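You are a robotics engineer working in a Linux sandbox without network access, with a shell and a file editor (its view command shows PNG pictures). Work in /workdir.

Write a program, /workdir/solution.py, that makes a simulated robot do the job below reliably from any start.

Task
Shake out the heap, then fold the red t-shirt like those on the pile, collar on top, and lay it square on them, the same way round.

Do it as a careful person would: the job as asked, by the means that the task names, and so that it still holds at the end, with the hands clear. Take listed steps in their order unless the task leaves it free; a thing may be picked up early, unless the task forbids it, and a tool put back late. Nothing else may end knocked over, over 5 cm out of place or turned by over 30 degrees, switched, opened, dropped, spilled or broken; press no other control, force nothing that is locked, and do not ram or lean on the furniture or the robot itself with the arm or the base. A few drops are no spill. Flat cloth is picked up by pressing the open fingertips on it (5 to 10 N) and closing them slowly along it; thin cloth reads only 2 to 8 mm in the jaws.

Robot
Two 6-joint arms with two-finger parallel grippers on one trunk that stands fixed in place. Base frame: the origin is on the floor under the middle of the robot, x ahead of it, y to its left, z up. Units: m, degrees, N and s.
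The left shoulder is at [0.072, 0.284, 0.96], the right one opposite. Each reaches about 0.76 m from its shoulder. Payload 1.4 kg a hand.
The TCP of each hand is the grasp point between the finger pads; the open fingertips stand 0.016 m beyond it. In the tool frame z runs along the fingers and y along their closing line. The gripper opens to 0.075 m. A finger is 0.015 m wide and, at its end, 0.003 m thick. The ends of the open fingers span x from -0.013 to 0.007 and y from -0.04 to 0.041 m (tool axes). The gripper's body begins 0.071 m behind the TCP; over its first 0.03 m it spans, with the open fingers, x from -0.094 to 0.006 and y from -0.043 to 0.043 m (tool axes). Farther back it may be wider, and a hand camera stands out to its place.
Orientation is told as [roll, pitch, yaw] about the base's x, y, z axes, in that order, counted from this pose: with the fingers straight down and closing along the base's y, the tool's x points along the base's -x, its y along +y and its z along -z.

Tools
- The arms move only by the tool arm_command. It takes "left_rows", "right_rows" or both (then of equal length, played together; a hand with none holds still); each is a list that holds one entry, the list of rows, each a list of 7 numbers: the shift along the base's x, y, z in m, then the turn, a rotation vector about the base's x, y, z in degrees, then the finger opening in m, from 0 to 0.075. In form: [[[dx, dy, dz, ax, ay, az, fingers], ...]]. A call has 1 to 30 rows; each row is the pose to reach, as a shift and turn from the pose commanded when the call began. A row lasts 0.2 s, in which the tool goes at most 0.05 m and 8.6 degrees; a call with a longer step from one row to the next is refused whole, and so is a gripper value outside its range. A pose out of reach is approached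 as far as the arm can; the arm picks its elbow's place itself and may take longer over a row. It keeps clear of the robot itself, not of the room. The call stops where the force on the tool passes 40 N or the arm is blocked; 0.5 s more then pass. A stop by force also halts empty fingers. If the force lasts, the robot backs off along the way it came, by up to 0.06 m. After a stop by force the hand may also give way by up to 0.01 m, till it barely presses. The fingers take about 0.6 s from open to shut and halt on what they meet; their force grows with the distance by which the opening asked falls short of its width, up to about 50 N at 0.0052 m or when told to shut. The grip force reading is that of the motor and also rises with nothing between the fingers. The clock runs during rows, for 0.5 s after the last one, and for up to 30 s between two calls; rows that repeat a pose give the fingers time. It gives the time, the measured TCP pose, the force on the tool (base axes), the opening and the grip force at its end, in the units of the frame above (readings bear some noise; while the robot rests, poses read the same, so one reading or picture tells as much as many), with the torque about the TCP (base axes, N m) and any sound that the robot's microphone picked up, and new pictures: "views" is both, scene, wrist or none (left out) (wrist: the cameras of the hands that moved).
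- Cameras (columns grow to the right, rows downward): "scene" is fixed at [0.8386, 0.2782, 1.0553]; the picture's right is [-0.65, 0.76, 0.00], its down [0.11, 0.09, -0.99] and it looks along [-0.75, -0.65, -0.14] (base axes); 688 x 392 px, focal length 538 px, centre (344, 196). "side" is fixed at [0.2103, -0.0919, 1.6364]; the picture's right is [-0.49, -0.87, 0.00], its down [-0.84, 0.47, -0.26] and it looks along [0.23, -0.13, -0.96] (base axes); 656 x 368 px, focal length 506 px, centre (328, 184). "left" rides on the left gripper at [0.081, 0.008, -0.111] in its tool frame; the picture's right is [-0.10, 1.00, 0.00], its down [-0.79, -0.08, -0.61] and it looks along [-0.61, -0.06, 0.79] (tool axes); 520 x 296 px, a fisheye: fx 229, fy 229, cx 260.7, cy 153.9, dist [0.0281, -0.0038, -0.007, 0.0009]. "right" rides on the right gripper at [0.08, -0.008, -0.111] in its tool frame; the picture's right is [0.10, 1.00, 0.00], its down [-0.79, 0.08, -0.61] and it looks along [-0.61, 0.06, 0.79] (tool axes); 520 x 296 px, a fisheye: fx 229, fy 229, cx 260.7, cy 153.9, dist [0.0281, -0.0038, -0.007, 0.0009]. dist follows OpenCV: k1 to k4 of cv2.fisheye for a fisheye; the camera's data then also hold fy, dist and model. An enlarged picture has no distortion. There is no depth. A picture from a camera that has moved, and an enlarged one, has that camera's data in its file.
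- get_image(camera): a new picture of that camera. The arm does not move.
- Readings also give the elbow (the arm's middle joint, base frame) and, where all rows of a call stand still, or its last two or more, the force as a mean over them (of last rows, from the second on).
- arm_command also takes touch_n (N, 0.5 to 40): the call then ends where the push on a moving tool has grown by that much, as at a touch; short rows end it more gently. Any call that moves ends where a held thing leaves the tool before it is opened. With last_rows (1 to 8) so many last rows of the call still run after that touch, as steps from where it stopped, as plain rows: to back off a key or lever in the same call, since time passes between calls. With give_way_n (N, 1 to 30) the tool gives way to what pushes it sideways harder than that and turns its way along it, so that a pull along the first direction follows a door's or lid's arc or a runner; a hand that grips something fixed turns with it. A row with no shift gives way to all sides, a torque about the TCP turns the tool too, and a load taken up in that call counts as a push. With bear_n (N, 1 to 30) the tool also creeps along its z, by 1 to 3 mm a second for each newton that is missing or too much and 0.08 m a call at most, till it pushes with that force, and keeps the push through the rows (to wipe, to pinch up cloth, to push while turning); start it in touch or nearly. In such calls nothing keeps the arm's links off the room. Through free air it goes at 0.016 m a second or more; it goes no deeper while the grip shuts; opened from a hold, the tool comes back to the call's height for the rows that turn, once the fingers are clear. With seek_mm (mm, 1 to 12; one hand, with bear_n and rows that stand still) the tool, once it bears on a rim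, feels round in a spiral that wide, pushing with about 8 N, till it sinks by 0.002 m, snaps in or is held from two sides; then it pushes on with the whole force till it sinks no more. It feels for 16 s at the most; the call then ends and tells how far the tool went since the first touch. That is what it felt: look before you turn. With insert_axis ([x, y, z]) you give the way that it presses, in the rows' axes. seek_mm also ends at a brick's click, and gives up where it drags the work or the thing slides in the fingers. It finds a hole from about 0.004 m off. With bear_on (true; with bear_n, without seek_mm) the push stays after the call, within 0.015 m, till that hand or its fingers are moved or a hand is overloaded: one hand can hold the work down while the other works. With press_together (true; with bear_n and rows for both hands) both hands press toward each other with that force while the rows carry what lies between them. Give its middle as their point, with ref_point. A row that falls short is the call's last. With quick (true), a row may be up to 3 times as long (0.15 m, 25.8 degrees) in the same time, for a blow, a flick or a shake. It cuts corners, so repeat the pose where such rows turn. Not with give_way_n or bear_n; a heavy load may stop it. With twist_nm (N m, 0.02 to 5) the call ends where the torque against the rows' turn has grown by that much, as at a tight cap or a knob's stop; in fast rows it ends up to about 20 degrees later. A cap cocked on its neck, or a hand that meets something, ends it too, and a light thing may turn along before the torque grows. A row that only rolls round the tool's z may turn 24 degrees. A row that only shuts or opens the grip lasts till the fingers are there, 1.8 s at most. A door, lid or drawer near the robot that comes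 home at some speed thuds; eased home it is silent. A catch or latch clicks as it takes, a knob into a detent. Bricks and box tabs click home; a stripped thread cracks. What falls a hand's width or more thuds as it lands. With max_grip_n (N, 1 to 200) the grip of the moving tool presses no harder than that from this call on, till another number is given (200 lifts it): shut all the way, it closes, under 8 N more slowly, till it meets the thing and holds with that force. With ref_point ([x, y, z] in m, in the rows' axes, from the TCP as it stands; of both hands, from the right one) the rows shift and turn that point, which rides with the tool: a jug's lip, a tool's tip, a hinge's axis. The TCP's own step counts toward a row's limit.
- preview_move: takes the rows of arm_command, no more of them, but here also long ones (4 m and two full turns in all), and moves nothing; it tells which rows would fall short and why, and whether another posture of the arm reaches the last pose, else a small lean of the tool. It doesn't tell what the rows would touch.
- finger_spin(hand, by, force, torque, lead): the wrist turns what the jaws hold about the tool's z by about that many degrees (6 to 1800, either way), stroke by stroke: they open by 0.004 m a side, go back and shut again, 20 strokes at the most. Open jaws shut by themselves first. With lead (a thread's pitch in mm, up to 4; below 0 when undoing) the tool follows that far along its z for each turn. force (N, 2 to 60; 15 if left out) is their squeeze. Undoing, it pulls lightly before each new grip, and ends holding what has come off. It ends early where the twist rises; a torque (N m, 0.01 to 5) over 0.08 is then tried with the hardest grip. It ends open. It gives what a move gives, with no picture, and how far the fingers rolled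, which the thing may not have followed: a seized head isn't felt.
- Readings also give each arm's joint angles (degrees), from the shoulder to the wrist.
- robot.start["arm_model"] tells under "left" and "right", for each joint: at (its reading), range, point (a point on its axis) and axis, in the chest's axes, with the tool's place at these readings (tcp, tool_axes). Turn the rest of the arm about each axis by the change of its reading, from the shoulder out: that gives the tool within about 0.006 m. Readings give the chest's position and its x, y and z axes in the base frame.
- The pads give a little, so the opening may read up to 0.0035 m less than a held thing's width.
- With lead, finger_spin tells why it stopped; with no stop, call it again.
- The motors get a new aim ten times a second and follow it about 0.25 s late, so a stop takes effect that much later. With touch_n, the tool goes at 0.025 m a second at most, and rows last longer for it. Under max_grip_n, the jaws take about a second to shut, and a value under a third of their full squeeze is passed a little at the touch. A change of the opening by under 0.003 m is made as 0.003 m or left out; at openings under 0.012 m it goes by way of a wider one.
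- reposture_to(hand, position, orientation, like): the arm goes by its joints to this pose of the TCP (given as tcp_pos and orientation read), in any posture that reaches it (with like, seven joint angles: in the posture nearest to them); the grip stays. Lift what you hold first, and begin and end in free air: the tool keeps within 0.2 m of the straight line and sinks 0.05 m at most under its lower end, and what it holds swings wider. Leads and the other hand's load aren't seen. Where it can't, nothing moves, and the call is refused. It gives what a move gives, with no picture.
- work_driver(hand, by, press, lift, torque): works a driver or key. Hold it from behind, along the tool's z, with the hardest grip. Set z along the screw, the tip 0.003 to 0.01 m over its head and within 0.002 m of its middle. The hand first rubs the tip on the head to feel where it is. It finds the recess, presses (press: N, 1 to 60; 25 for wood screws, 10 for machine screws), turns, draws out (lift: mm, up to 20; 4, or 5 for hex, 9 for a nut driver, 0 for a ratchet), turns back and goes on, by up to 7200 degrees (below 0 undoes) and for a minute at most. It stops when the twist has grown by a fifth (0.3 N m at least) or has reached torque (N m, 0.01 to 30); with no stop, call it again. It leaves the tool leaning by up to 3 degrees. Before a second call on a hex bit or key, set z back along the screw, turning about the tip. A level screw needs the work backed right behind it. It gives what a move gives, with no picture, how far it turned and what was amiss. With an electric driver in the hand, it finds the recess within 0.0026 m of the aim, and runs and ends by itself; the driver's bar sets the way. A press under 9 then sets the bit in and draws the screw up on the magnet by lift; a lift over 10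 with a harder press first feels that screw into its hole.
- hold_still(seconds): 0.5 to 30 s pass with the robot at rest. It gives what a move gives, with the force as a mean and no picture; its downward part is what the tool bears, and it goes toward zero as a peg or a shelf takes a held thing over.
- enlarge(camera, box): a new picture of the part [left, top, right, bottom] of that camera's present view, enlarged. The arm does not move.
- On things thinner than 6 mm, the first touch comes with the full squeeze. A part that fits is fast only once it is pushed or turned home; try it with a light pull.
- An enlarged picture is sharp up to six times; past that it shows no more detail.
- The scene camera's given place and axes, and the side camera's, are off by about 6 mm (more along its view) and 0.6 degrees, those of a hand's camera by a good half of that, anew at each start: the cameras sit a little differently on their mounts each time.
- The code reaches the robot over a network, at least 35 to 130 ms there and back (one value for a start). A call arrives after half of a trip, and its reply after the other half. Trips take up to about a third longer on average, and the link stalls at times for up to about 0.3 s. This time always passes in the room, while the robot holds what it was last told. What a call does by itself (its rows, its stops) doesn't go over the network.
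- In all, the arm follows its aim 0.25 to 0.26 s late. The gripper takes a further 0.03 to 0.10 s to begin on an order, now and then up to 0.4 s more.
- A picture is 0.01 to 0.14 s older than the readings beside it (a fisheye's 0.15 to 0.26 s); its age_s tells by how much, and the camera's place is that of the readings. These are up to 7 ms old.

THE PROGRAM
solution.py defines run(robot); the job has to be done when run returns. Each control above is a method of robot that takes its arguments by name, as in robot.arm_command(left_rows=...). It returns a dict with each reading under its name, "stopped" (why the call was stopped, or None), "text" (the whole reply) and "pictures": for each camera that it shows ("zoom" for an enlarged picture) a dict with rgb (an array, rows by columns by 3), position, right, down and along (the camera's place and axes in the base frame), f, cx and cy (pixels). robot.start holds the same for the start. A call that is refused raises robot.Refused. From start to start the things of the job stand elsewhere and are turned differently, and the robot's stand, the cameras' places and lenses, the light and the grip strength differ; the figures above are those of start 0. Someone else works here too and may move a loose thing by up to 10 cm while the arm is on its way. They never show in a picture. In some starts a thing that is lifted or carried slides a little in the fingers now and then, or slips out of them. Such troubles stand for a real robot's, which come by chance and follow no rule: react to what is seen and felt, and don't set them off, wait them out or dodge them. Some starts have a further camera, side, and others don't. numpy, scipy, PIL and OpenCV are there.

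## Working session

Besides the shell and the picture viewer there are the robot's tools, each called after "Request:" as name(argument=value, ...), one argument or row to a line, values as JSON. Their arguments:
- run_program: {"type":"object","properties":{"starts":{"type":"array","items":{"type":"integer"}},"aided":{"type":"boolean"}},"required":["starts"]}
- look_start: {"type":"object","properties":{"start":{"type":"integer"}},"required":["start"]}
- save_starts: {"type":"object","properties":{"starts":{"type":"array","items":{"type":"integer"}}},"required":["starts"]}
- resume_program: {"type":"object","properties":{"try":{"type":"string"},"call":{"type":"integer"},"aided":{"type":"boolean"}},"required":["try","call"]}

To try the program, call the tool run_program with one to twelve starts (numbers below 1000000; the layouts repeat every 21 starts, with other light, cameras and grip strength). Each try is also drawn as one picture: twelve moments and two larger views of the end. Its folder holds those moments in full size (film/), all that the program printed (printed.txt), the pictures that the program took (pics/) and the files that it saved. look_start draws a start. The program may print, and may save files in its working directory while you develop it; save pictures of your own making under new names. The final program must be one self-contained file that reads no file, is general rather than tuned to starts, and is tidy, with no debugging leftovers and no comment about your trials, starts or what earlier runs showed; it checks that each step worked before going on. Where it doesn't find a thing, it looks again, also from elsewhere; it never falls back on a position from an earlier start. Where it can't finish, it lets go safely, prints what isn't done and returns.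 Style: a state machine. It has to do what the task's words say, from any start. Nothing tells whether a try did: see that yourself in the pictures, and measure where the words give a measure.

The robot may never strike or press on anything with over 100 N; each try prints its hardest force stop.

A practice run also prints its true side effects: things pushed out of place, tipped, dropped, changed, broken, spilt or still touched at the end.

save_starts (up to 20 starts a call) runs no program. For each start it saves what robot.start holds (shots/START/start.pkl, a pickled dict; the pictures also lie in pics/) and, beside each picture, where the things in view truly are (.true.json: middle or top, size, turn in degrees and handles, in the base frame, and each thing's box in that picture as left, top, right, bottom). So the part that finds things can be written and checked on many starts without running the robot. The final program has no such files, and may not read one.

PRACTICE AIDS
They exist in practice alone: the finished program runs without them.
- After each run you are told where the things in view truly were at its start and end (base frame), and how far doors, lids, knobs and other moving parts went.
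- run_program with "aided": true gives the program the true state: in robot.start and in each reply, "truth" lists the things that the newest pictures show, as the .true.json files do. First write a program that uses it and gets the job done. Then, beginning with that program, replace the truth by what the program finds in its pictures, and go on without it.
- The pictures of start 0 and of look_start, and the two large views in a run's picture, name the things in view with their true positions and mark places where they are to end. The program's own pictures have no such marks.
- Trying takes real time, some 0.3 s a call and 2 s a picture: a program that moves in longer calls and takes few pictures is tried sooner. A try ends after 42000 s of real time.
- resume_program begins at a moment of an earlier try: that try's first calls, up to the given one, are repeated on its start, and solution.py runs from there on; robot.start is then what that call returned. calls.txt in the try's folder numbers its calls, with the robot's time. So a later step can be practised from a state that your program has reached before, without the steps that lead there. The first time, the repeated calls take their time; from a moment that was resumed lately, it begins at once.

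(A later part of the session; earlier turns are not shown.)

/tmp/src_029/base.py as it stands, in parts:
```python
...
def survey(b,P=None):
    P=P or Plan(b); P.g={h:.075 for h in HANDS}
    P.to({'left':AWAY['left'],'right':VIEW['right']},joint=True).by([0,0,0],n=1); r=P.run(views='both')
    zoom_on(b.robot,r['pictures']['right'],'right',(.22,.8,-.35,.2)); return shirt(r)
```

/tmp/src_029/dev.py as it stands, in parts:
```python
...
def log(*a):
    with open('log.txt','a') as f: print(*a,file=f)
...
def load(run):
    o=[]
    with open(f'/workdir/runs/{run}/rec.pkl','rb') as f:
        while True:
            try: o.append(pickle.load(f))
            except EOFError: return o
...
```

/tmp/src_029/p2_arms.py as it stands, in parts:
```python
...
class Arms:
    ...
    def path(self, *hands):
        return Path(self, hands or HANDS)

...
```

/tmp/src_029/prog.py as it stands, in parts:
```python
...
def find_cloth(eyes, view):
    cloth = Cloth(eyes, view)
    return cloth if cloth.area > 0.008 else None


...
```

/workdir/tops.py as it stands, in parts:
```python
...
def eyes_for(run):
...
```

View /workdir/view/a.jpg

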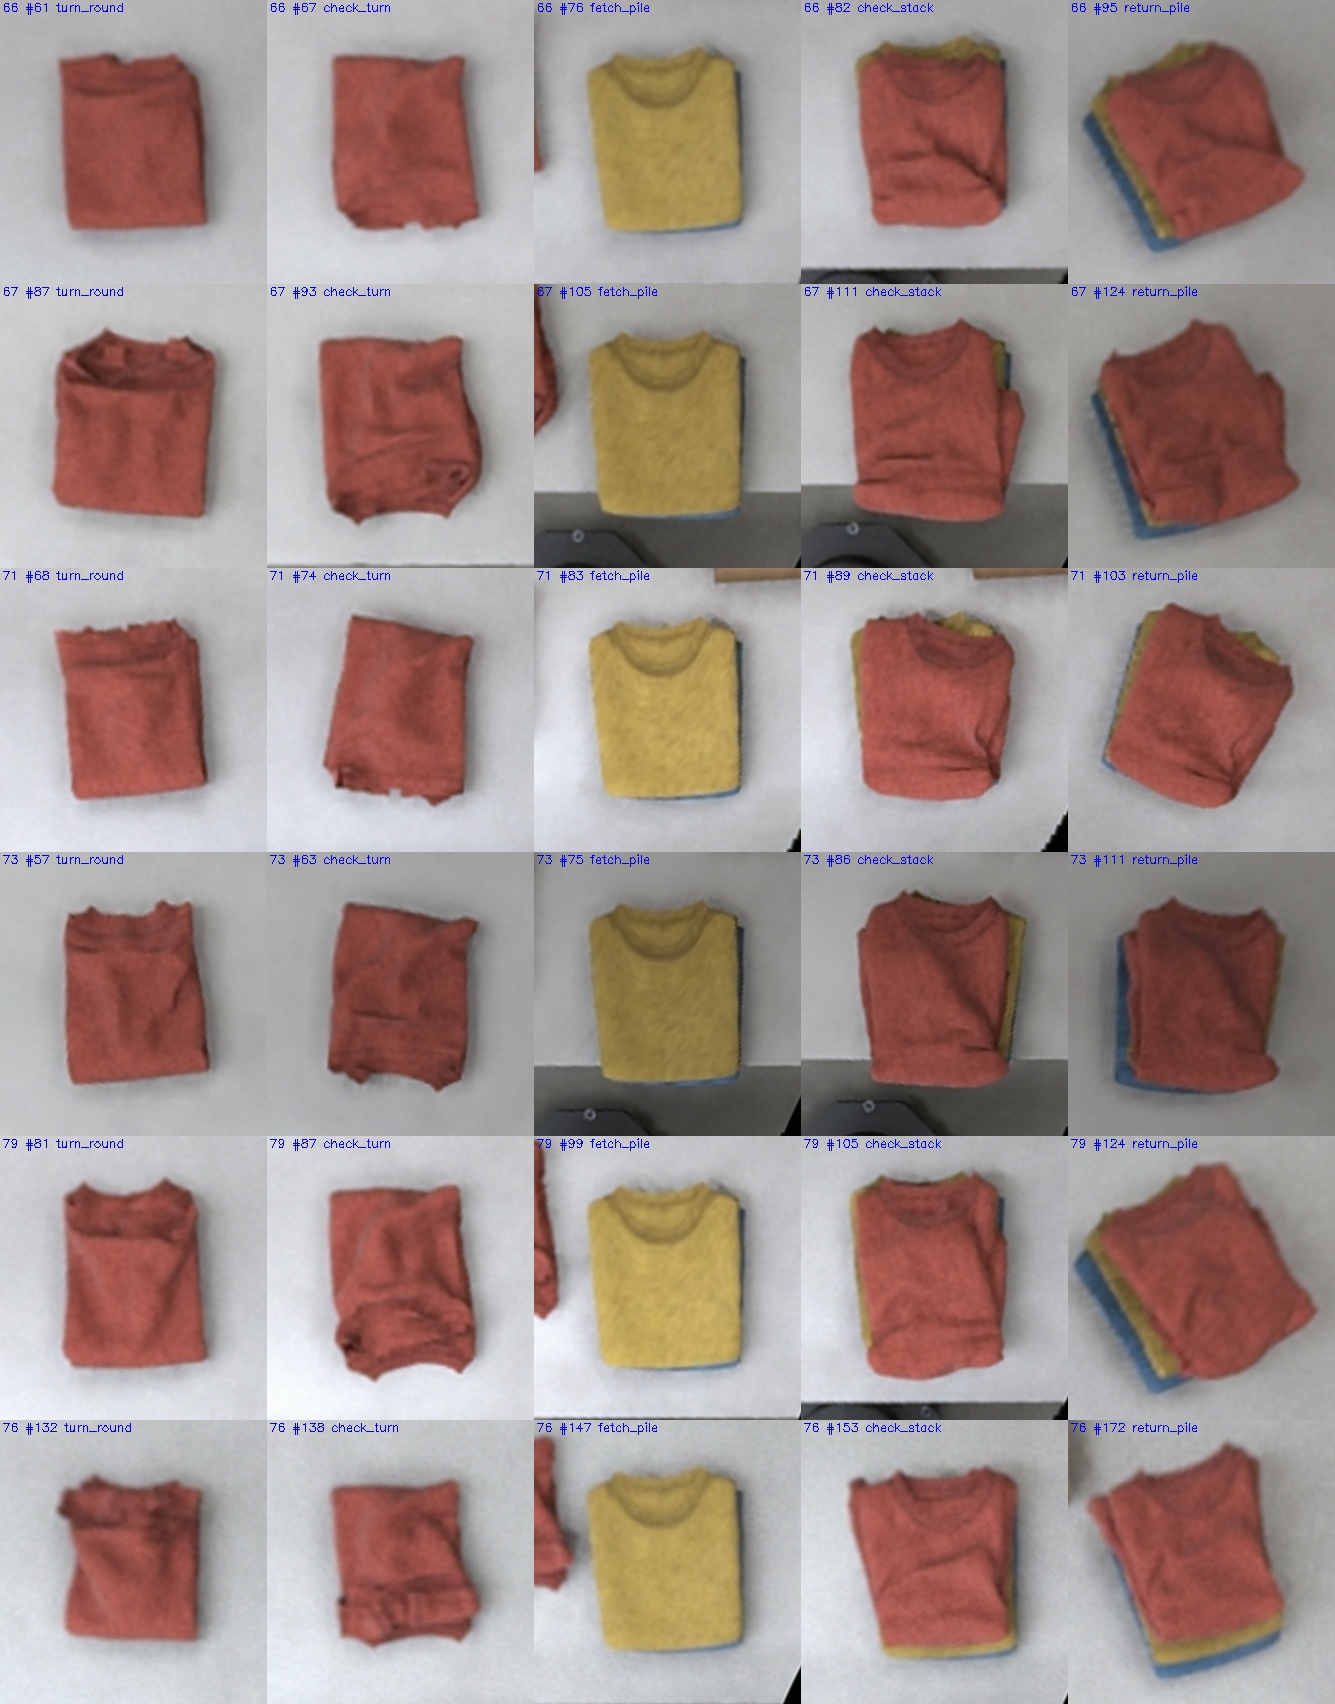

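View /workdir/runs/029_start66/film.png

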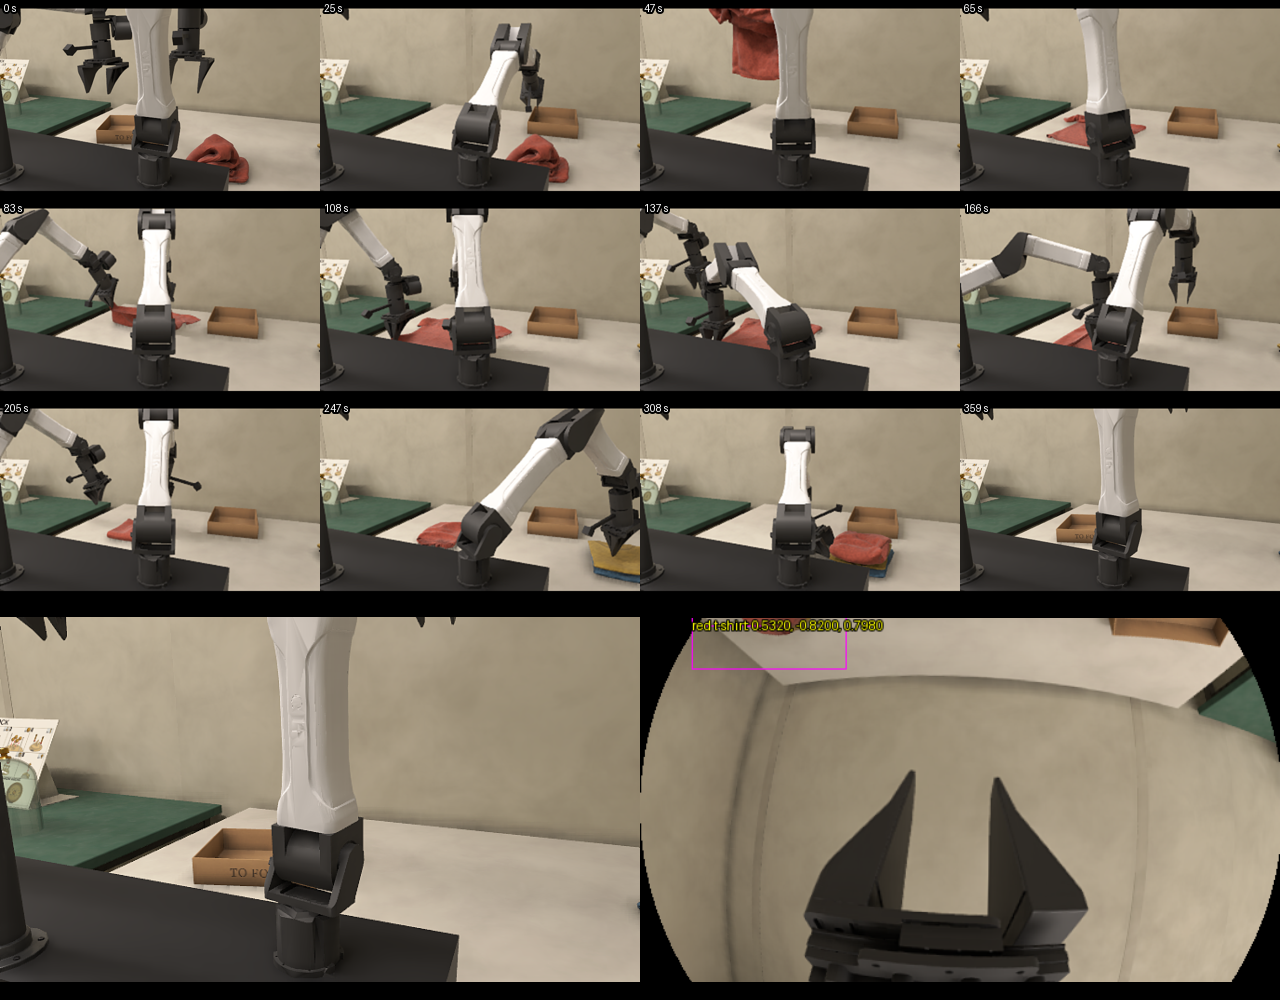

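```bash
cd /workdir; for s in 66 67 71 73 79 76; do echo "--- $s"; awk '/^== stack/{f=1} f' runs/029_start$s/log.txt | grep -E "truth red|> push|> lay|find_stack|find_parcel" | uniq | cut -c1-210 | head -14; done; python3 - <<'E'
import sys; sys.path.insert(0,'/workdir/src')
from dev import *
L=load('029_start66'); 
seen={}
for n,name,kw,r in L:
    for t in r.get('truth',[]): seen[t['name']]=t
for k,t in seen.items(): print(t)
E
```

```text
--- 66
     truth red [0.495, 0.025, 0.755] [[0.384, 0.032, 0.742], [0.39, -0.011, 0.742], [0.479, 0.005, 0.759], [0.466, 0.087, 0.752]] [0.397, 0.012, 0.742] 0.23 0.787
    find_parcel . . 0.740 -> Box([ 0.486  0.025 91.918] [0.156 0.199])
  > lay_on_pile . Box([   0.486    0.025 -178.082] [0.199 0.156]) 0.740 Box([ 0.429 -0.225  4.974] [0.203 0.158])
     truth red [0.404, -0.231, 0.799] [[0.511, -0.18, 0.791], [0.49, -0.278, 0.792], [0.436, -0.261, 0.796], [0.435, -0.157, 0.791]] [0.512, -0.231, 0.789] 0.24 0.83
    find_parcel . . 0.782 -> Box([ 0.411 -0.226 91.278] [0.168 0.196])
     truth red [0.404, -0.231, 0.799] [[0.511, -0.18, 0.791], [0.49, -0.278, 0.792], [0.436, -0.261, 0.796], [0.435, -0.157, 0.791]] [0.512, -0.231, 0.789] 0.24 0.83
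    find_stack . . -> Box([ 0.418 -0.227  4.295] [0.212 0.167])
  > push . [ -0.      0.079 -90.    180.   ] [ 0.418 -0.227  4.295] [ 0.433 -0.526 -8.564]
     truth red [0.406, -0.527, 0.798] [[0.521, -0.497, 0.791], [0.482, -0.589, 0.791], [0.432, -0.563, 0.796], [0.451, -0.46, 0.791]] [0.513, -0.547, 0.788] 0.24 0.829
    find_stack . . -> Box([ 0.416 -0.528 81.785] [0.169 0.205])
  > push . [ -0.043   0.079 -90.      0.   ] [ 0.416 -0.528 -8.215] [ 0.553 -0.794 27.39 ]
     truth red [0.532, -0.82, 0.798] [[0.615, -0.734, 0.79], [0.63, -0.833, 0.791], [0.574, -0.837, 0.796], [0.536, -0.739, 0.791]] [0.634, -0.781, 0.787] 0.24 0.83
    find_stack . . -> Box([ 0.54  -0.813 23.308] [0.198 0.183])
     truth red [0.532, -0.82, 0.798] [[0.615, -0.734, 0.79], [0.63, -0.833, 0.791], [0.574, -0.837, 0.796], [0.536, -0.739, 0.791]] [0.634, -0.781, 0.787] 0.24 0.83
--- 67
     truth red [0.524, -0.014, 0.754] [[0.408, 0.017, 0.747], [0.434, -0.055, 0.749], [0.528, -0.091, 0.759], [0.505, 0.014, 0.753]] [0.413, -0.016, 0.742] 0.25 0.785
    find_parcel . . 0.740 -> Box([ 0.51  -0.013  2.551] [0.204 0.18 ])
  > lay_on_pile . Box([   0.51    -0.013 -177.449] [0.204 0.18 ]) 0.740 Box([ 0.425 -0.246  2.671] [0.206 0.164])
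     truth red [0.408, -0.245, 0.797] [[0.504, -0.192, 0.792], [0.47, -0.317, 0.786], [0.459, -0.287, 0.786], [0.439, -0.21, 0.794]] [0.532, -0.23, 0.783] 0.28 0.824
    find_parcel . . 0.782 -> Box([ 0.417 -0.246  0.63 ] [0.22  0.188])
     truth red [0.408, -0.245, 0.797] [[0.504, -0.192, 0.792], [0.47, -0.317, 0.786], [0.459, -0.287, 0.786], [0.439, -0.21, 0.794]] [0.532, -0.23, 0.783] 0.28 0.824
    find_stack . . -> Box([ 0.416 -0.242  2.035] [0.223 0.181])
  > push . [  0.003   0.082 -90.    180.   ] [ 0.416 -0.242  2.035] [ 0.417 -0.527  2.379]
     truth red [0.412, -0.525, 0.797] [[0.51, -0.475, 0.792], [0.472, -0.599, 0.786], [0.461, -0.569, 0.786], [0.444, -0.491, 0.794]] [0.537, -0.515, 0.783] 0.28 0.824
    find_stack . . -> Box([ 0.421 -0.529 89.882] [0.18  0.222])
  > push . [ -0.035   0.082 -90.      0.   ] [ 0.421 -0.529 -0.118] [ 0.551 -0.793 21.476]
     truth red [0.538, -0.804, 0.797] [[0.615, -0.726, 0.792], [0.618, -0.854, 0.786], [0.598, -0.829, 0.786], [0.558, -0.761, 0.795]] [0.654, -0.756, 0.783] 0.28 0.828
    find_stack . . -> Box([ 0.552 -0.809 16.764] [0.213 0.185])
     truth red [0.538, -0.804, 0.797] [[0.615, -0.726, 0.792], [0.618, -0.854, 0.786], [0.598, -0.829, 0.786], [0.558, -0.761, 0.795]] [0.654, -0.756, 0.783] 0.28 0.828
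--- 71
     truth red [0.5, 0.038, 0.755] [[0.39, 0.065, 0.742], [0.388, 0.029, 0.743], [0.484, 0.036, 0.753], [0.499, 0.066, 0.761]] [0.399, 0.05, 0.742] 0.23 0.791
    find_parcel . . 0.740 -> Box([ 0.489  0.038 80.36 ] [0.151 0.199])
  > lay_on_pile . Box([  0.489   0.038 170.36 ] [0.199 0.151]) 0.740 Box([ 0.424 -0.227  4.117] [0.199 0.17 ])
     truth red [0.406, -0.234, 0.798] [[0.507, -0.171, 0.788], [0.477, -0.285, 0.786], [0.442, -0.242, 0.795], [0.454, -0.181, 0.798]] [0.512, -0.266, 0.783] 0.25 0.834
    find_parcel . . 0.782 -> Box([ 0.415 -0.236 87.711] [0.174 0.208])
     truth red [0.406, -0.234, 0.798] [[0.507, -0.171, 0.788], [0.477, -0.285, 0.786], [0.442, -0.242, 0.795], [0.454, -0.181, 0.798]] [0.512, -0.266, 0.783] 0.25 0.834
    find_stack . . -> Box([ 0.417 -0.237 89.805] [0.175 0.213])
  > push . [ -0.007   0.085 -90.    180.   ] [ 0.417 -0.237 -0.195] [ 0.431 -0.396 -4.697]
     truth red [0.407, -0.395, 0.798] [[0.514, -0.342, 0.788], [0.472, -0.453, 0.786], [0.442, -0.407, 0.795], [0.46, -0.347, 0.798]] [0.51, -0.438, 0.783] 0.26 0.834
    find_stack . . -> Box([ 0.416 -0.401 82.975] [0.174 0.212])
  > push . [ -0.005   0.085 -90.      0.   ] [ 0.416 -0.401 -7.025] [  0.397  -0.651 -19.128]
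     truth red [0.372, -0.649, 0.798] [[0.49, -0.627, 0.788], [0.42, -0.722, 0.786], [0.403, -0.67, 0.795], [0.437, -0.617, 0.798]] [0.46, -0.718, 0.783] 0.26 0.833
    find_stack . . -> Box([ 0.382 -0.659 67.749] [0.173 0.207])
     truth red [0.372, -0.649, 0.798] [[0.49, -0.627, 0.788], [0.42, -0.722, 0.786], [0.403, -0.67, 0.795], [0.437, -0.617, 0.798]] [0.46, -0.718, 0.783] 0.26 0.833
--- 73
     truth red [0.542, 0.037, 0.755] [[0.426, 0.097, 0.747], [0.436, 0.032, 0.744], [0.506, 0.012, 0.756], [0.557, -0.022, 0.758]] [0.438, 0.05, 0.742] 0.22 0.789
    find_parcel . . 0.740 -> Box([ 0.527  0.045 85.251] [0.157 0.194])
  > lay_on_pile . Box([  0.527   0.045 175.251] [0.194 0.157]) 0.740 Box([ 0.44  -0.228  2.33 ] [0.207 0.164])
     truth red [0.42, -0.247, 0.799] [[0.515, -0.147, 0.806], [0.495, -0.274, 0.786], [0.476, -0.27, 0.797], [0.385, -0.302, 0.79]] [0.548, -0.279, 0.783] 0.25 0.831
    find_parcel . . 0.782 -> Box([ 0.439 -0.242 85.855] [0.156 0.213])
  > lay_on_pile . Box([ 0.439 -0.242 -4.145] [0.213 0.156]) 0.782 Box([ 0.44  -0.228  2.33 ] [0.207 0.164])
     truth red [0.417, -0.226, 0.799] [[0.513, -0.14, 0.789], [0.475, -0.25, 0.787], [0.486, -0.227, 0.787], [0.444, -0.273, 0.792]] [0.542, -0.239, 0.783] 0.27 0.83
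    find_parcel . . 0.782 -> Box([ 0.433 -0.22  -1.043] [0.217 0.168])
     truth red [0.417, -0.226, 0.799] [[0.513, -0.14, 0.789], [0.475, -0.25, 0.787], [0.486, -0.227, 0.787], [0.444, -0.273, 0.792]] [0.542, -0.239, 0.783] 0.27 0.83
    find_stack . . -> Box([ 0.433 -0.225 83.529] [0.186 0.219])
  > push . [ -0.031   0.082 -90.    180.   ] [ 0.433 -0.225 -6.471] [ 0.494 -0.451  7.666]
     truth red [0.432, -0.45, 0.798] [[0.515, -0.351, 0.783], [0.494, -0.465, 0.786], [0.501, -0.44, 0.787], [0.466, -0.492, 0.792]] [0.559, -0.443, 0.783] 0.27 0.829
    find_stack . . -> Box([ 0.441 -0.449  3.079] [0.22  0.184])
  > push . [ -0.016   0.082 -90.      0.   ] [ 0.441 -0.449  3.079] [ 0.472 -0.553 -1.833]
--- 79
     truth red [0.496, -0.003, 0.755] [[0.395, 0.013, 0.752], [0.408, -0.047, 0.754], [0.494, -0.017, 0.755], [0.472, 0.041, 0.759]] [0.385, -0.022, 0.742] 0.23 0.791
    find_parcel . . 0.740 -> Box([ 0.486 -0.01   5.453] [0.21  0.157])
  > lay_on_pile . Box([   0.486   -0.01  -174.547] [0.21  0.157]) 0.740 Box([ 0.422 -0.237  3.022] [0.209 0.163])
     truth red [0.393, -0.237, 0.8] [[0.446, -0.189, 0.802], [0.472, -0.288, 0.786], [0.441, -0.253, 0.79], [0.422, -0.183, 0.794]] [0.519, -0.236, 0.783] 0.26 0.828
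    find_parcel . . 0.782 -> Box([ 0.406 -0.245  6.168] [0.223 0.165])
     truth red [0.393, -0.237, 0.8] [[0.446, -0.189, 0.802], [0.472, -0.288, 0.786], [0.441, -0.253, 0.79], [0.422, -0.183, 0.794]] [0.519, -0.236, 0.783] 0.26 0.828
    find_stack . . -> Box([ 0.406 -0.243  4.697] [0.225 0.166])
  > push . [ -0.027   0.081 -90.    180.   ] [ 0.406 -0.243  4.697] [ 0.429 -0.345 24.774]
     truth red [0.425, -0.359, 0.8] [[0.456, -0.295, 0.802], [0.518, -0.377, 0.786], [0.476, -0.357, 0.789], [0.432, -0.299, 0.795]] [0.541, -0.311, 0.783] 0.26 0.827
    find_stack . . -> Box([ 0.438 -0.363 26.812] [0.224 0.165])
  > push . [  0.004   0.081 -90.      0.   ] [ 0.438 -0.363 26.812] [ 0.539 -0.62   1.356]
     truth red [0.531, -0.621, 0.8] [[0.587, -0.576, 0.802], [0.607, -0.677, 0.785], [0.578, -0.64, 0.789], [0.563, -0.569, 0.794]] [0.657, -0.627, 0.783] 0.26 0.827
    find_stack . . -> Box([ 0.551 -0.633 89.148] [0.169 0.212])
  > push . [ -0.02    0.081 -90.      0.   ] [ 0.551 -0.633 -0.852] [ 0.584 -0.815 30.672]
--- 76
     truth red [0.496, -0.018, 0.757] [[0.431, 0.01, 0.792], [0.448, -0.042, 0.781], [0.48, -0.052, 0.757], [0.493, 0.011, 0.749]] [0.401, -0.034, 0.742] 0.2 0.794
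    find_parcel . . 0.740 -> Box([ 0.493 -0.014  3.853] [0.178 0.146])
  > lay_on_pile . Box([   0.493   -0.014 -176.147] [0.178 0.146]) 0.740 Box([ 0.432 -0.227  4.363] [0.197 0.167])
     truth red [0.437, -0.226, 0.797] [[0.543, -0.125, 0.78], [0.554, -0.274, 0.782], [0.464, -0.269, 0.791], [0.456, -0.176, 0.802]] [0.538, -0.232, 0.797] 0.25 0.825
    find_parcel . . 0.782 -> Box([ 0.442 -0.217  2.362] [0.197 0.183])
     truth red [0.437, -0.226, 0.797] [[0.543, -0.125, 0.78], [0.554, -0.274, 0.782], [0.464, -0.269, 0.791], [0.456, -0.176, 0.802]] [0.538, -0.232, 0.797] 0.25 0.825
    find_stack . . -> Box([ 0.437 -0.218  3.904] [0.212 0.179])
  > push . [ -0.014   0.083 -90.    180.   ] [ 0.437 -0.218  3.904] [ 0.501 -0.487  7.125]
     truth red [0.454, -0.495, 0.797] [[0.561, -0.394, 0.78], [0.571, -0.545, 0.782], [0.481, -0.538, 0.791], [0.474, -0.445, 0.802]] [0.556, -0.502, 0.796] 0.26 0.824
    find_stack . . -> Box([ 0.454 -0.492  2.323] [0.211 0.179])
  > push . [ -0.04    0.083 -90.      0.   ] [ 0.454 -0.492  2.323] [ 0.564 -0.638 23.28 ]
     truth red [0.54, -0.65, 0.797] [[0.616, -0.524, 0.777], [0.666, -0.668, 0.782], [0.577, -0.685, 0.791], [0.548, -0.597, 0.803]] [0.641, -0.632, 0.794] 0.26 0.824
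    find_stack . . -> Box([ 0.542 -0.656 20.145] [0.214 0.157])
  > push . [-0.098 -0.018  0.     0.   ] [ 0.542 -0.656 20.145] [ 0.572 -0.638 19.587]
{'name': 'red t-shirt', 'centre': [0.532, -0.82, 0.798], 'corners': [[0.654, -0.859, 0.789], [0.593, -0.702, 0.792], [0.425, -0.783, 0.796], [0.484, -0.921, 0.825]], 'top_z': 0.83, 'own_corners': [[0.615, -0.734, 0.79], [0.63, -0.833, 0.791], [0.574, -0.837, 0.796], [0.536, -0.739, 0.791]], 'lies_open': 0.24, 'neck': [0.634, -0.781, 0.787]}
{'name': 'cardboard flat', 'centre': [0.533, -0.001, 0.767], 'size': [0.26, 0.2, 0.055], 'yaw': -73.0, 'tilt': 0, 'foot_top_z': [0.74, 0.795]}
{'name': 'folded yellow t-shirt', 'centre': [0.558, -0.804, 0.771], 'size': [0.189, 0.229, 0.021], 'yaw': -64.0, 'tilt': 0, 'foot_top_z': [0.761, 0.782]}
{'name': 'folded blue t-shirt', 'centre': [0.549, -0.802, 0.75], 'size': [0.189, 0.229, 0.021], 'yaw': -64.0, 'tilt': 0, 'foot_top_z': [0.738, 0.762]}
{'name': 'glass dome', 'centre': [0.525, 0.755, 0.851], 'size': [0.134, 0.134, 0.222], 'yaw': -90.0, 'tilt': 0, 'foot_top_z': [0.74, 0.962]}
```

```bash
cd /workdir; cat > /tmp/e2.py <<'E'
import sys; sys.path.insert(0,'/workdir/src')
from dev import *
run=sys.argv[1]
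for s in sys.argv[2].split(','):
    R=f'{run}_start{s}'; txt=open(f'/workdir/runs/{R}/log.txt').read().split('\n'); L=load(R); print('---',s); last=None
    for l in txt:
        if l.startswith('==') and l.split()[1] in('fold_left','fold_right','fold_in_half','turn_round','check_turn','check_stack'):
            n=int(l.split()[3])+1
            t=next((t for t in L[n][3].get('truth',[]) if t['name'].startswith('red')),None) if n<len(L) else None
            if t:
                c=np.array(t['corners']); print(l.split()[1],n,'top',t['top_z'],'mid z',t['centre'][2],'corner z',c[:,2],'sides',np.linalg.norm((c-np.roll(c,1,0))[:,:2],axis=1),'hem/shoulder',np.array(t['own_corners'])[:,2])
E
python3 /tmp/e2.py 029 66,67,71,73,79; python3 - <<'E'
import sys; sys.path.insert(0,'/workdir/src')
from dev import *
L=load('029_start66')
for n,name,kw,r in L:
    for t in r.get('truth',[]):
        if t['name'].startswith('red') and t['lies_open']>.9: print(n,t); raise SystemExit
E
```

```text
--- 66
fold_left 40 top 0.762 mid z 0.744 corner z [0.747 0.745 0.749 0.746] sides [0.373 0.371 0.362 0.296] hem/shoulder [0.746 0.745 0.741 0.741]
fold_right 48 top 0.775 mid z 0.746 corner z [0.747 0.748 0.742 0.742] sides [0.371 0.257 0.42  0.229] hem/shoulder [0.742 0.757 0.765 0.741]
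fold_in_half 56 top 0.796 mid z 0.748 corner z [0.745 0.749 0.742 0.749] sides [0.406 0.151 0.425 0.159] hem/shoulder [0.757 0.757 0.765 0.755]
turn_round 61 top 0.785 mid z 0.754 corner z [0.751 0.758 0.761 0.752] sides [0.196 0.15  0.205 0.161] hem/shoulder [0.742 0.742 0.76  0.752]
check_turn 67 top 0.787 mid z 0.755 corner z [0.767 0.751 0.748 0.751] sides [0.19  0.157 0.2   0.157] hem/shoulder [0.742 0.742 0.759 0.752]
check_stack 82 top 0.83 mid z 0.799 corner z [0.789 0.793 0.806 0.826] sides [0.177 0.168 0.192 0.143] hem/shoulder [0.791 0.792 0.796 0.791]
--- 67
fold_left 65 top 0.773 mid z 0.746 corner z [0.753 0.742 0.742 0.747] sides [0.381 0.357 0.308 0.371] hem/shoulder [0.742 0.742 0.761 0.741]
fold_right 73 top 0.781 mid z 0.747 corner z [0.754 0.753 0.742 0.747] sides [0.265 0.405 0.224 0.37 ] hem/shoulder [0.742 0.756 0.767 0.741]
fold_in_half 81 top 0.781 mid z 0.749 corner z [0.754 0.753 0.742 0.745] sides [0.16  0.407 0.165 0.419] hem/shoulder [0.755 0.757 0.767 0.756]
turn_round 87 top 0.787 mid z 0.755 corner z [0.742 0.75  0.753 0.746] sides [0.132 0.218 0.173 0.201] hem/shoulder [0.755 0.755 0.76  0.753]
check_turn 93 top 0.785 mid z 0.754 corner z [0.763 0.755 0.746 0.742] sides [0.206 0.169 0.198 0.136] hem/shoulder [0.747 0.749 0.759 0.753]
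check_stack 111 top 0.824 mid z 0.797 corner z [0.787 0.793 0.801 0.813] sides [0.217 0.156 0.194 0.165] hem/shoulder [0.792 0.786 0.786 0.794]
--- 71
fold_left 39 top 0.769 mid z 0.744 corner z [0.751 0.744 0.742 0.752] sides [0.374 0.382 0.356 0.309] hem/shoulder [0.752 0.742 0.741 0.741]
fold_right 47 top 0.776 mid z 0.747 corner z [0.75  0.744 0.752 0.75 ] sides [0.372 0.266 0.42  0.231] hem/shoulder [0.75  0.755 0.755 0.741]
fold_in_half 55 top 0.79 mid z 0.75 corner z [0.742 0.745 0.75  0.753] sides [0.407 0.134 0.422 0.159] hem/shoulder [0.758 0.754 0.755 0.772]
fold_in_half 63 top 0.79 mid z 0.749 corner z [0.743 0.745 0.753 0.742] sides [0.412 0.134 0.424 0.161] hem/shoulder [0.759 0.755 0.755 0.772]
turn_round 68 top 0.787 mid z 0.755 corner z [0.76  0.763 0.754 0.755] sides [0.206 0.145 0.198 0.161] hem/shoulder [0.742 0.742 0.752 0.762]
check_turn 74 top 0.791 mid z 0.755 corner z [0.755 0.755 0.759 0.758] sides [0.145 0.208 0.155 0.192] hem/shoulder [0.742 0.743 0.753 0.761]
check_stack 89 top 0.834 mid z 0.798 corner z [0.798 0.807 0.798 0.78 ] sides [0.167 0.201 0.141 0.198] hem/shoulder [0.788 0.786 0.795 0.798]
--- 73
fold_left 36 top 0.77 mid z 0.744 corner z [0.743 0.752 0.749 0.753] sides [0.349 0.431 0.362 0.293] hem/shoulder [0.742 0.749 0.741 0.743]
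fold_right 44 top 0.777 mid z 0.746 corner z [0.743 0.744 0.749 0.742] sides [0.347 0.334 0.419 0.229] hem/shoulder [0.742 0.756 0.764 0.743]
fold_in_half 52 top 0.776 mid z 0.749 corner z [0.746 0.745 0.749 0.748] sides [0.411 0.15  0.42  0.16 ] hem/shoulder [0.758 0.754 0.758 0.772]
turn_round 57 top 0.785 mid z 0.755 corner z [0.76  0.744 0.751 0.75 ] sides [0.199 0.153 0.205 0.166] hem/shoulder [0.746 0.744 0.755 0.76 ]
check_turn 63 top 0.789 mid z 0.755 corner z [0.751 0.758 0.744 0.759] sides [0.159 0.204 0.154 0.191] hem/shoulder [0.747 0.744 0.756 0.758]
check_stack 81 top 0.831 mid z 0.799 corner z [0.806 0.819 0.823 0.774] sides [0.19  0.174 0.151 0.2  ] hem/shoulder [0.806 0.786 0.797 0.79 ]
check_stack 86 top 0.83 mid z 0.799 corner z [0.79  0.786 0.813 0.82 ] sides [0.219 0.146 0.209 0.154] hem/shoulder [0.789 0.787 0.787 0.792]
--- 79
fold_left 60 top 0.773 mid z 0.745 corner z [0.752 0.751 0.744 0.75 ] sides [0.361 0.364 0.295 0.367] hem/shoulder [0.742 0.742 0.741 0.749]
fold_right 68 top 0.782 mid z 0.747 corner z [0.746 0.749 0.746 0.752] sides [0.254 0.422 0.227 0.361] hem/shoulder [0.742 0.76  0.759 0.749]
fold_in_half 76 top 0.793 mid z 0.749 corner z [0.742 0.746 0.749 0.748] sides [0.41  0.146 0.422 0.171] hem/shoulder [0.76  0.761 0.756 0.763]
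turn_round 81 top 0.792 mid z 0.755 corner z [0.743 0.746 0.75  0.753] sides [0.202 0.147 0.209 0.162] hem/shoulder [0.756 0.754 0.755 0.758]
check_turn 87 top 0.791 mid z 0.755 corner z [0.757 0.753 0.743 0.745] sides [0.204 0.152 0.206 0.149] hem/shoulder [0.752 0.754 0.755 0.759]
check_stack 105 top 0.828 mid z 0.8 corner z [0.795 0.788 0.819 0.815] sides [0.2   0.168 0.208 0.149] hem/shoulder [0.802 0.786 0.79  0.794]
27 {'name': 'red t-shirt', 'centre': [0.516, 0.004, 0.744], 'corners': [[0.625, -0.229, 0.749], [0.663, 0.181, 0.747], [0.291, 0.142, 0.744], [0.297, -0.154, 0.742]], 'top_z': 0.772, 'own_corners': [[0.297, -0.154, 0.742], [0.297, 0.132, 0.741], [0.586, 0.194, 0.741], [0.633, -0.217, 0.742]], 'lies_open': 0.94, 'neck': [0.708, 0.021, 0.742]}
```

```bash
cd /workdir; python3 - <<'E'
import cv2,numpy as np,glob
ims=[]
for s,k in (('66',10),('67',10),('71',10),('73',10),('79',10),('76',10),('66',9),('67',9),('71',9),('73',9),('79',9),('73',8)):
    f=sorted(glob.glob(f'runs/029_start{s}/film/*.png'))[k]; im=cv2.imread(f)
    b,g,r=[im[...,i].astype(int) for i in range(3)]
    m=((r-g>55)&(r-b>55)&(g-b<22)).astype(np.uint8); m=cv2.morphologyEx(m,cv2.MORPH_OPEN,np.ones((5,5)))
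    ys,xs=np.nonzero(m)
    if not len(ys): continue
    x,y=int(np.median(xs)),int(np.median(ys)); im=cv2.copyMakeBorder(im,100,100,120,120,0)
    c=cv2.resize(im[y+40:y+170,x+20:x+220],None,fx=2,fy=2,interpolation=cv2.INTER_CUBIC); cv2.putText(c,f'{s} {f[-11:]}',(2,12),0,.45,(255,0,0)); ims.append(c)
while len(ims)%4: ims.append(ims[0]*0)
cv2.imwrite('view/b.jpg',np.vstack([np.hstack(ims[i:i+4]) for i in range(0,len(ims),4)]))
E
```

```text
(no output)
```

View /workdir/view/b.jpg

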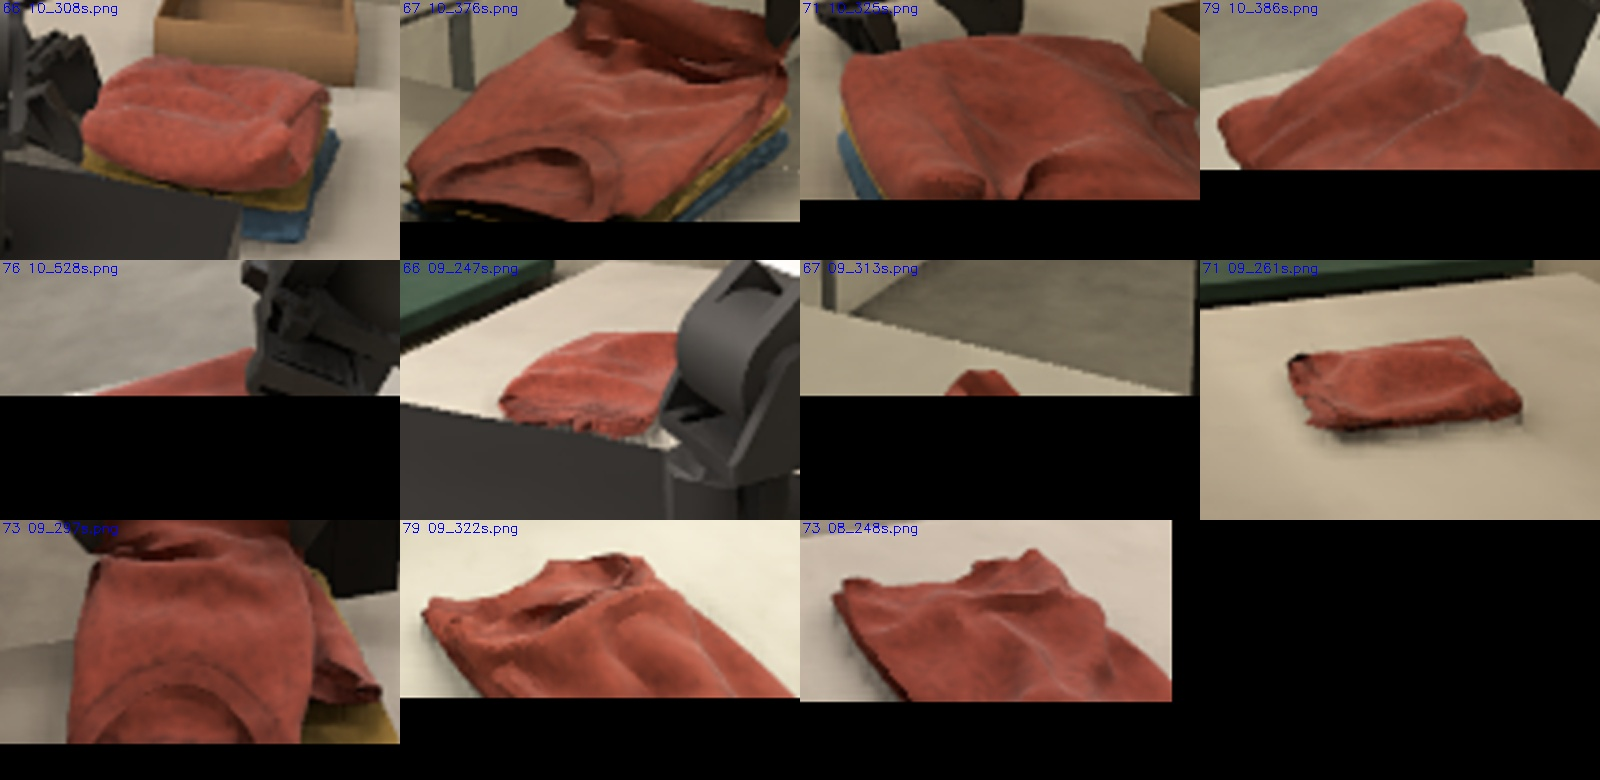

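```bash
cd /workdir; python3 /tmp/a4.py
```

```text
63 1 [0.296 0.35 ] [ 5.2 -0.3  1.6] [ 0.8  0.9 -2.4] [[89, 64], [89, 61], [100, 53], [35, 57]] [[2, 1, 2], [-1, 0, 0]]
64 1 [0.249 0.346] [ 0.6 -0.9  2. ] [1.6 0.  3.9] [[94, 86], [91, 89], [100, 47], [40, 70]] [[0, 1, 1], [0, 0, 0]]
66 1 [0.249 0.304] [-2.5  0.5 -0.3] [-1.8 -0.6 -1.9] [[98, 86], [88, 74], [100, 35], [37, 85]] [[-2, 0, 0], [3, 0, 0]]
67 1 [0.343 0.356] [-0.6 -1.6 -0.2] [2.  1.  2.3] [[100, 63], [67, 89], [100, 50], [46, 74]] [[3, 0, 2], [-2, 0, 0]]
70 1 [0.196 0.296] [ 1.   0.1 -0.5] [ 2.  -1.1 -0.4] [[64, 100], [35, 92], [100, 39], [26, 66]] [[0, -1, 0], [3, 2, 0]]
71 1 [0.201 0.347] [ 1.6 -0.7 -1.4] [-2.9 -0.6 -1.7] [[86, 99], [57, 77], [100, 45], [25, 61]] [[0, 1, 1], [-1, 0, 0]]
73 1 [0.345 0.352] [-1.   0.4  1.4] [-1.5  0.9  0.9] [[100, 73], [99, 95], [100, 40], [45, 95]] [[2, 0, 1], [-2, 0, 0]]
75 1 [0.202 0.402] [-2.   0.3 -0.6] [ 4.6  2.4 -2.6] [[82, 98], [82, 37], [100, 29], [18, 32]] [[-3, 0, 0], [3, 1, 0]]
76 1 [0.252 0.4  ] [-1.4 -0.1 -1.9] [ 0.5 -1.4  3.1] [[99, 99], [89, 86], [100, 41], [41, 71]] [[-3, 0, 0], [1, 0, 0]]
77 1 [0.195 0.285] [ 4.2 -1.2  0.5] [ 0.6 -1.  -1.5] [[45, 91], [81, 81], [99, 50], [25, 36]] [[3, 1, 1], [0, 0, 0]]
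79 1 [0.246 0.35 ] [-2.4 -0.6 -1.9] [0.8 0.9 0.4] [[92, 94], [92, 96], [98, 31], [35, 72]] [[-2, 0, -1], [2, 1, 0]]
81 1 [0.398 0.395] [-1.  -1.1  3.9] [-3.3  1.4 -2.5] [[81, 73], [81, 71], [100, 46], [46, 87]] [[2, 1, 2], [-1, -1, 0]]
```

View /workdir/view/a.jpg

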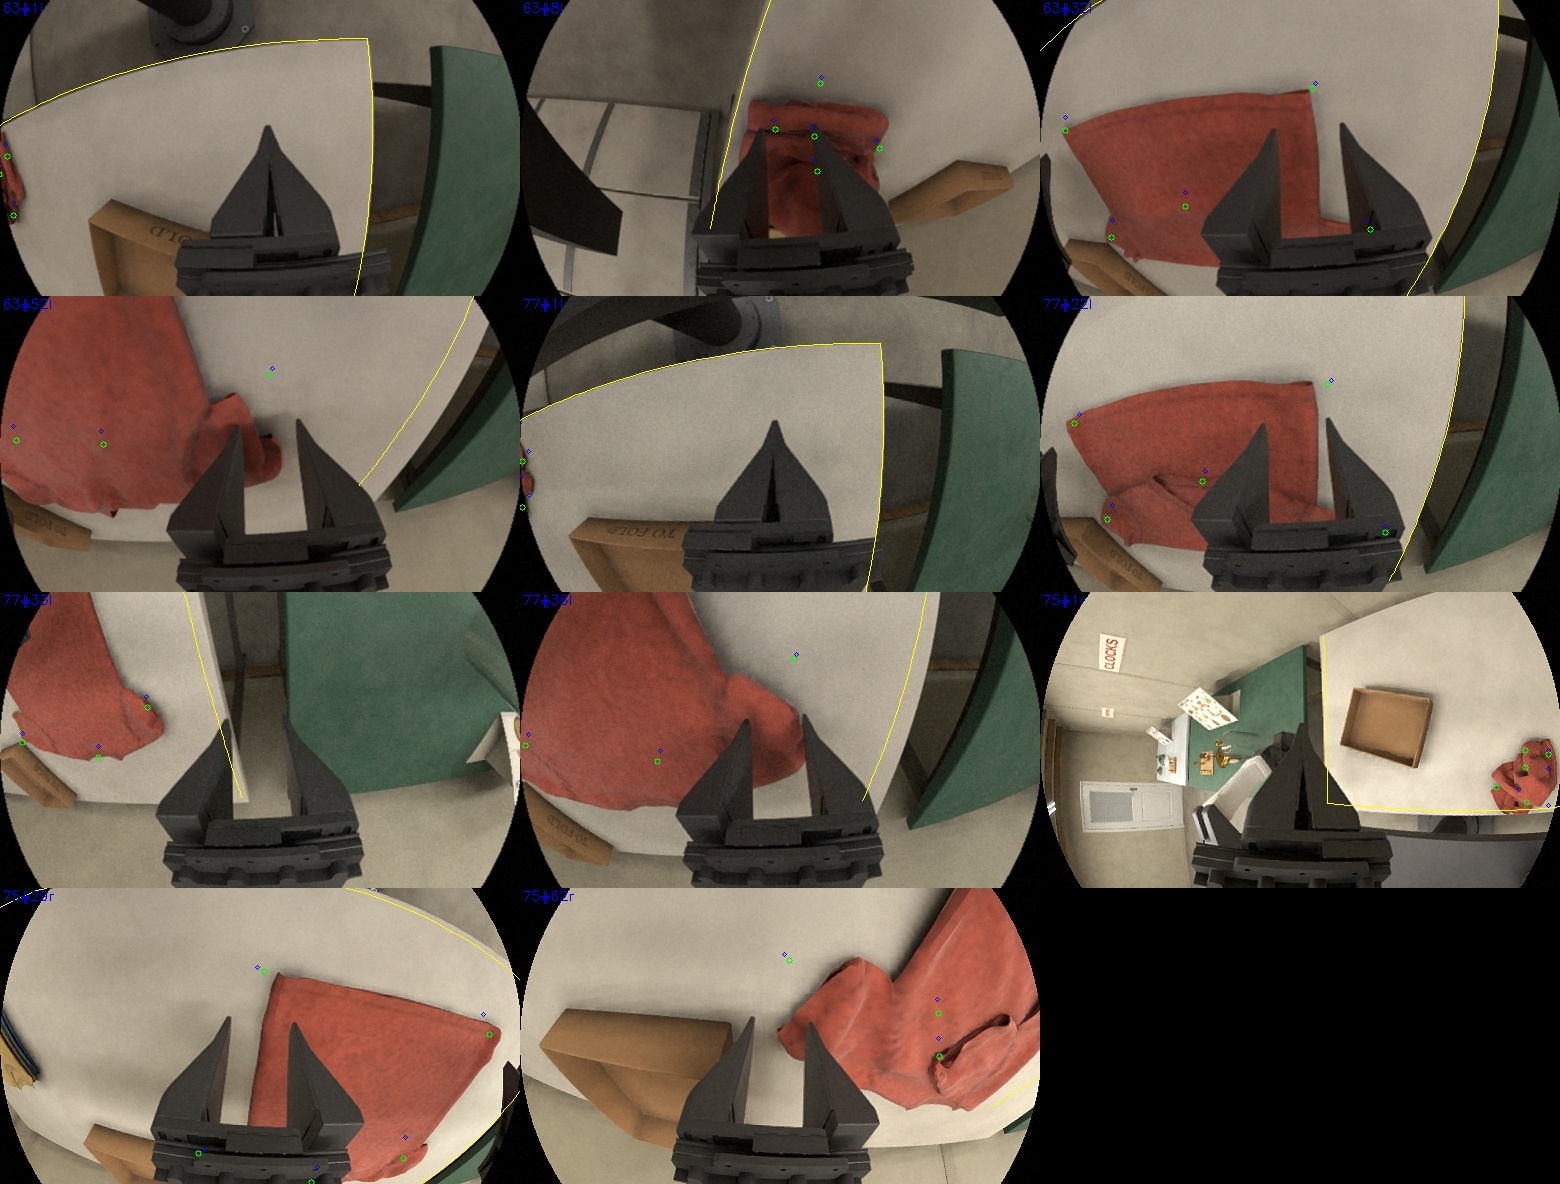

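```bash
cd /workdir; cat > /tmp/a5.py <<'E'
import sys,glob,re; sys.path.insert(0,'/workdir')
from tops import *
from scipy.spatial import cKDTree
def fit(run):
    E,L,k=eyes_for(run); txt=open(f'/workdir/runs/{run}/log.txt').read().split('\n'); n=0; cloth=None; out=[]
    for l in txt:
        if l.startswith('#'): n=int(l[1:].split()[0])
        if 'find_cloth' in l: cloth=find_cloth(E,E.survey(L[n][3],'right')); T0=next(t for t in L[n][3]['truth'] if t['name'].startswith('red'))
        if l.startswith('    offset'):
            h=l.split()[1]; r=L[n][3]; out.append((n,h,cloth,T0,r))
    return E,L,out
if __name__=='__main__':
  for R,calls in(('029_start63',(8,32,52)),('029_start77',(22,33,36)),('029_start75',(29,62))):
    E,L,k=eyes_for(R)
    for n in calls:
        _,name,kw,r=L[n]
        for h in r['pictures']:
            t=next((t for t in r['truth'] if t['name'].startswith('red')),None)
            rows=np.array(kw[h+'_rows'][0])
            print(R[-2:],n,h,'tcp',r[h+'_tcp_pos'],'q',r[h+'_joint angles'],'age',r['pictures'][h].get('age_s'),'rows',len(rows),'last steps',np.linalg.norm(np.diff(rows[-5:,:3],axis=0),axis=1),'dt %.2f'%(r['t']-L[n-1][3]['t']))
            print('     ',t and t['own_corners'], [k for k in r['pictures'][h] if k!='rgb'] if n==8 else '')
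E
python3 /tmp/a5.py; grep -n -B3 -A3 "^#52 " runs/029_start63/log.txt | cut -c1-220
```

```text
63 8 right tcp [0.4835, -0.3886, 0.814] q [-11.7, 52.9, 0.0, 65.8, 60.8, 90.2, -0.2] age 0.213 rows 22 last steps [0.04 0.04 0.   0.  ] dt 5.10
      [[0.34, -0.314, 0.742], [0.387, -0.317, 0.742], [0.435, -0.407, 0.741], [0.357, -0.241, 0.741]] ['position', 'right', 'down', 'along', 'f', 'cx', 'cy', 'fy', 'dist', 'model', 'age_s']
63 8 left tcp [0.3169, -0.2376, 0.8107] q [64.4, 69.1, 0.0, 37.3, 44.8, 89.6, -0.7] age 0.176 rows 22 last steps [0.04 0.04 0.   0.  ] dt 5.10
      [[0.34, -0.314, 0.742], [0.387, -0.317, 0.742], [0.435, -0.407, 0.741], [0.357, -0.241, 0.741]] ['position', 'right', 'down', 'along', 'f', 'cx', 'cy', 'fy', 'dist', 'model', 'age_s']
63 32 right tcp [0.4186, -0.1516, 0.8138] q [20.3, 41.7, 0.0, 86.1, 51.5, 90.1, 20.1] age 0.213 rows 26 last steps [0.04 0.04 0.   0.  ] dt 5.90
      [[0.428, 0.156, 0.742], [0.409, -0.161, 0.744], [0.63, -0.244, 0.741], [0.629, 0.216, 0.741]] 
63 32 left tcp [0.4407, 0.1431, 0.8101] q [20.3, 46.9, 0.0, 77.6, 54.5, 90.0, 20.1] age 0.175 rows 26 last steps [0.04 0.04 0.   0.  ] dt 5.90
      [[0.428, 0.156, 0.742], [0.409, -0.161, 0.744], [0.63, -0.244, 0.741], [0.629, 0.216, 0.741]] 
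125-    neckline . . Frame([ 0.738 -0.009 -0.215]) 0.746 -> 3.1060367
126-    face_up False true True
127-  >> cross_sleeves .
128:#52 t180.4 25s | l [0.65  0.173 0.806] F[-24   6  -1] w35.0 g0 | r [ 0.644 -0.178  0.811] F[ 0 -1  1] w35.0 g0 
129-     truth red [0.568, -0.004, 0.746] [[0.34, 0.147, 0.742], [0.346, -0.149, 0.744], [0.659, -0.173, 0.741], [0.657, 0.184, 0.741]] [0.713, -0.023, 0.742] 0.85 0.768
130-     truth cardboard fla [0.787, -0.367, 0.767] -177.0 0
131-    offset left [0.663 0.175 0.742] [0. 0.]Traceback (most recent call last):
  File "/tmp/a5.py", line 20, in <module>
    print(R[-2:],n,h,'tcp',r[h+'_tcp_pos'],'q',r[h+'_joint angles'],'age',r['pictures'][h].get('age_s'),'rows',len(rows),'last steps',np.linalg.norm(np.diff(rows[-5:,:3],axis=0),axis=1),'dt %.2f'%(r['t']-L[n-1][3]['t']))
                                                                                                                                                                                                            ~~~~~~~~~^^^^^
KeyError: 't'
```

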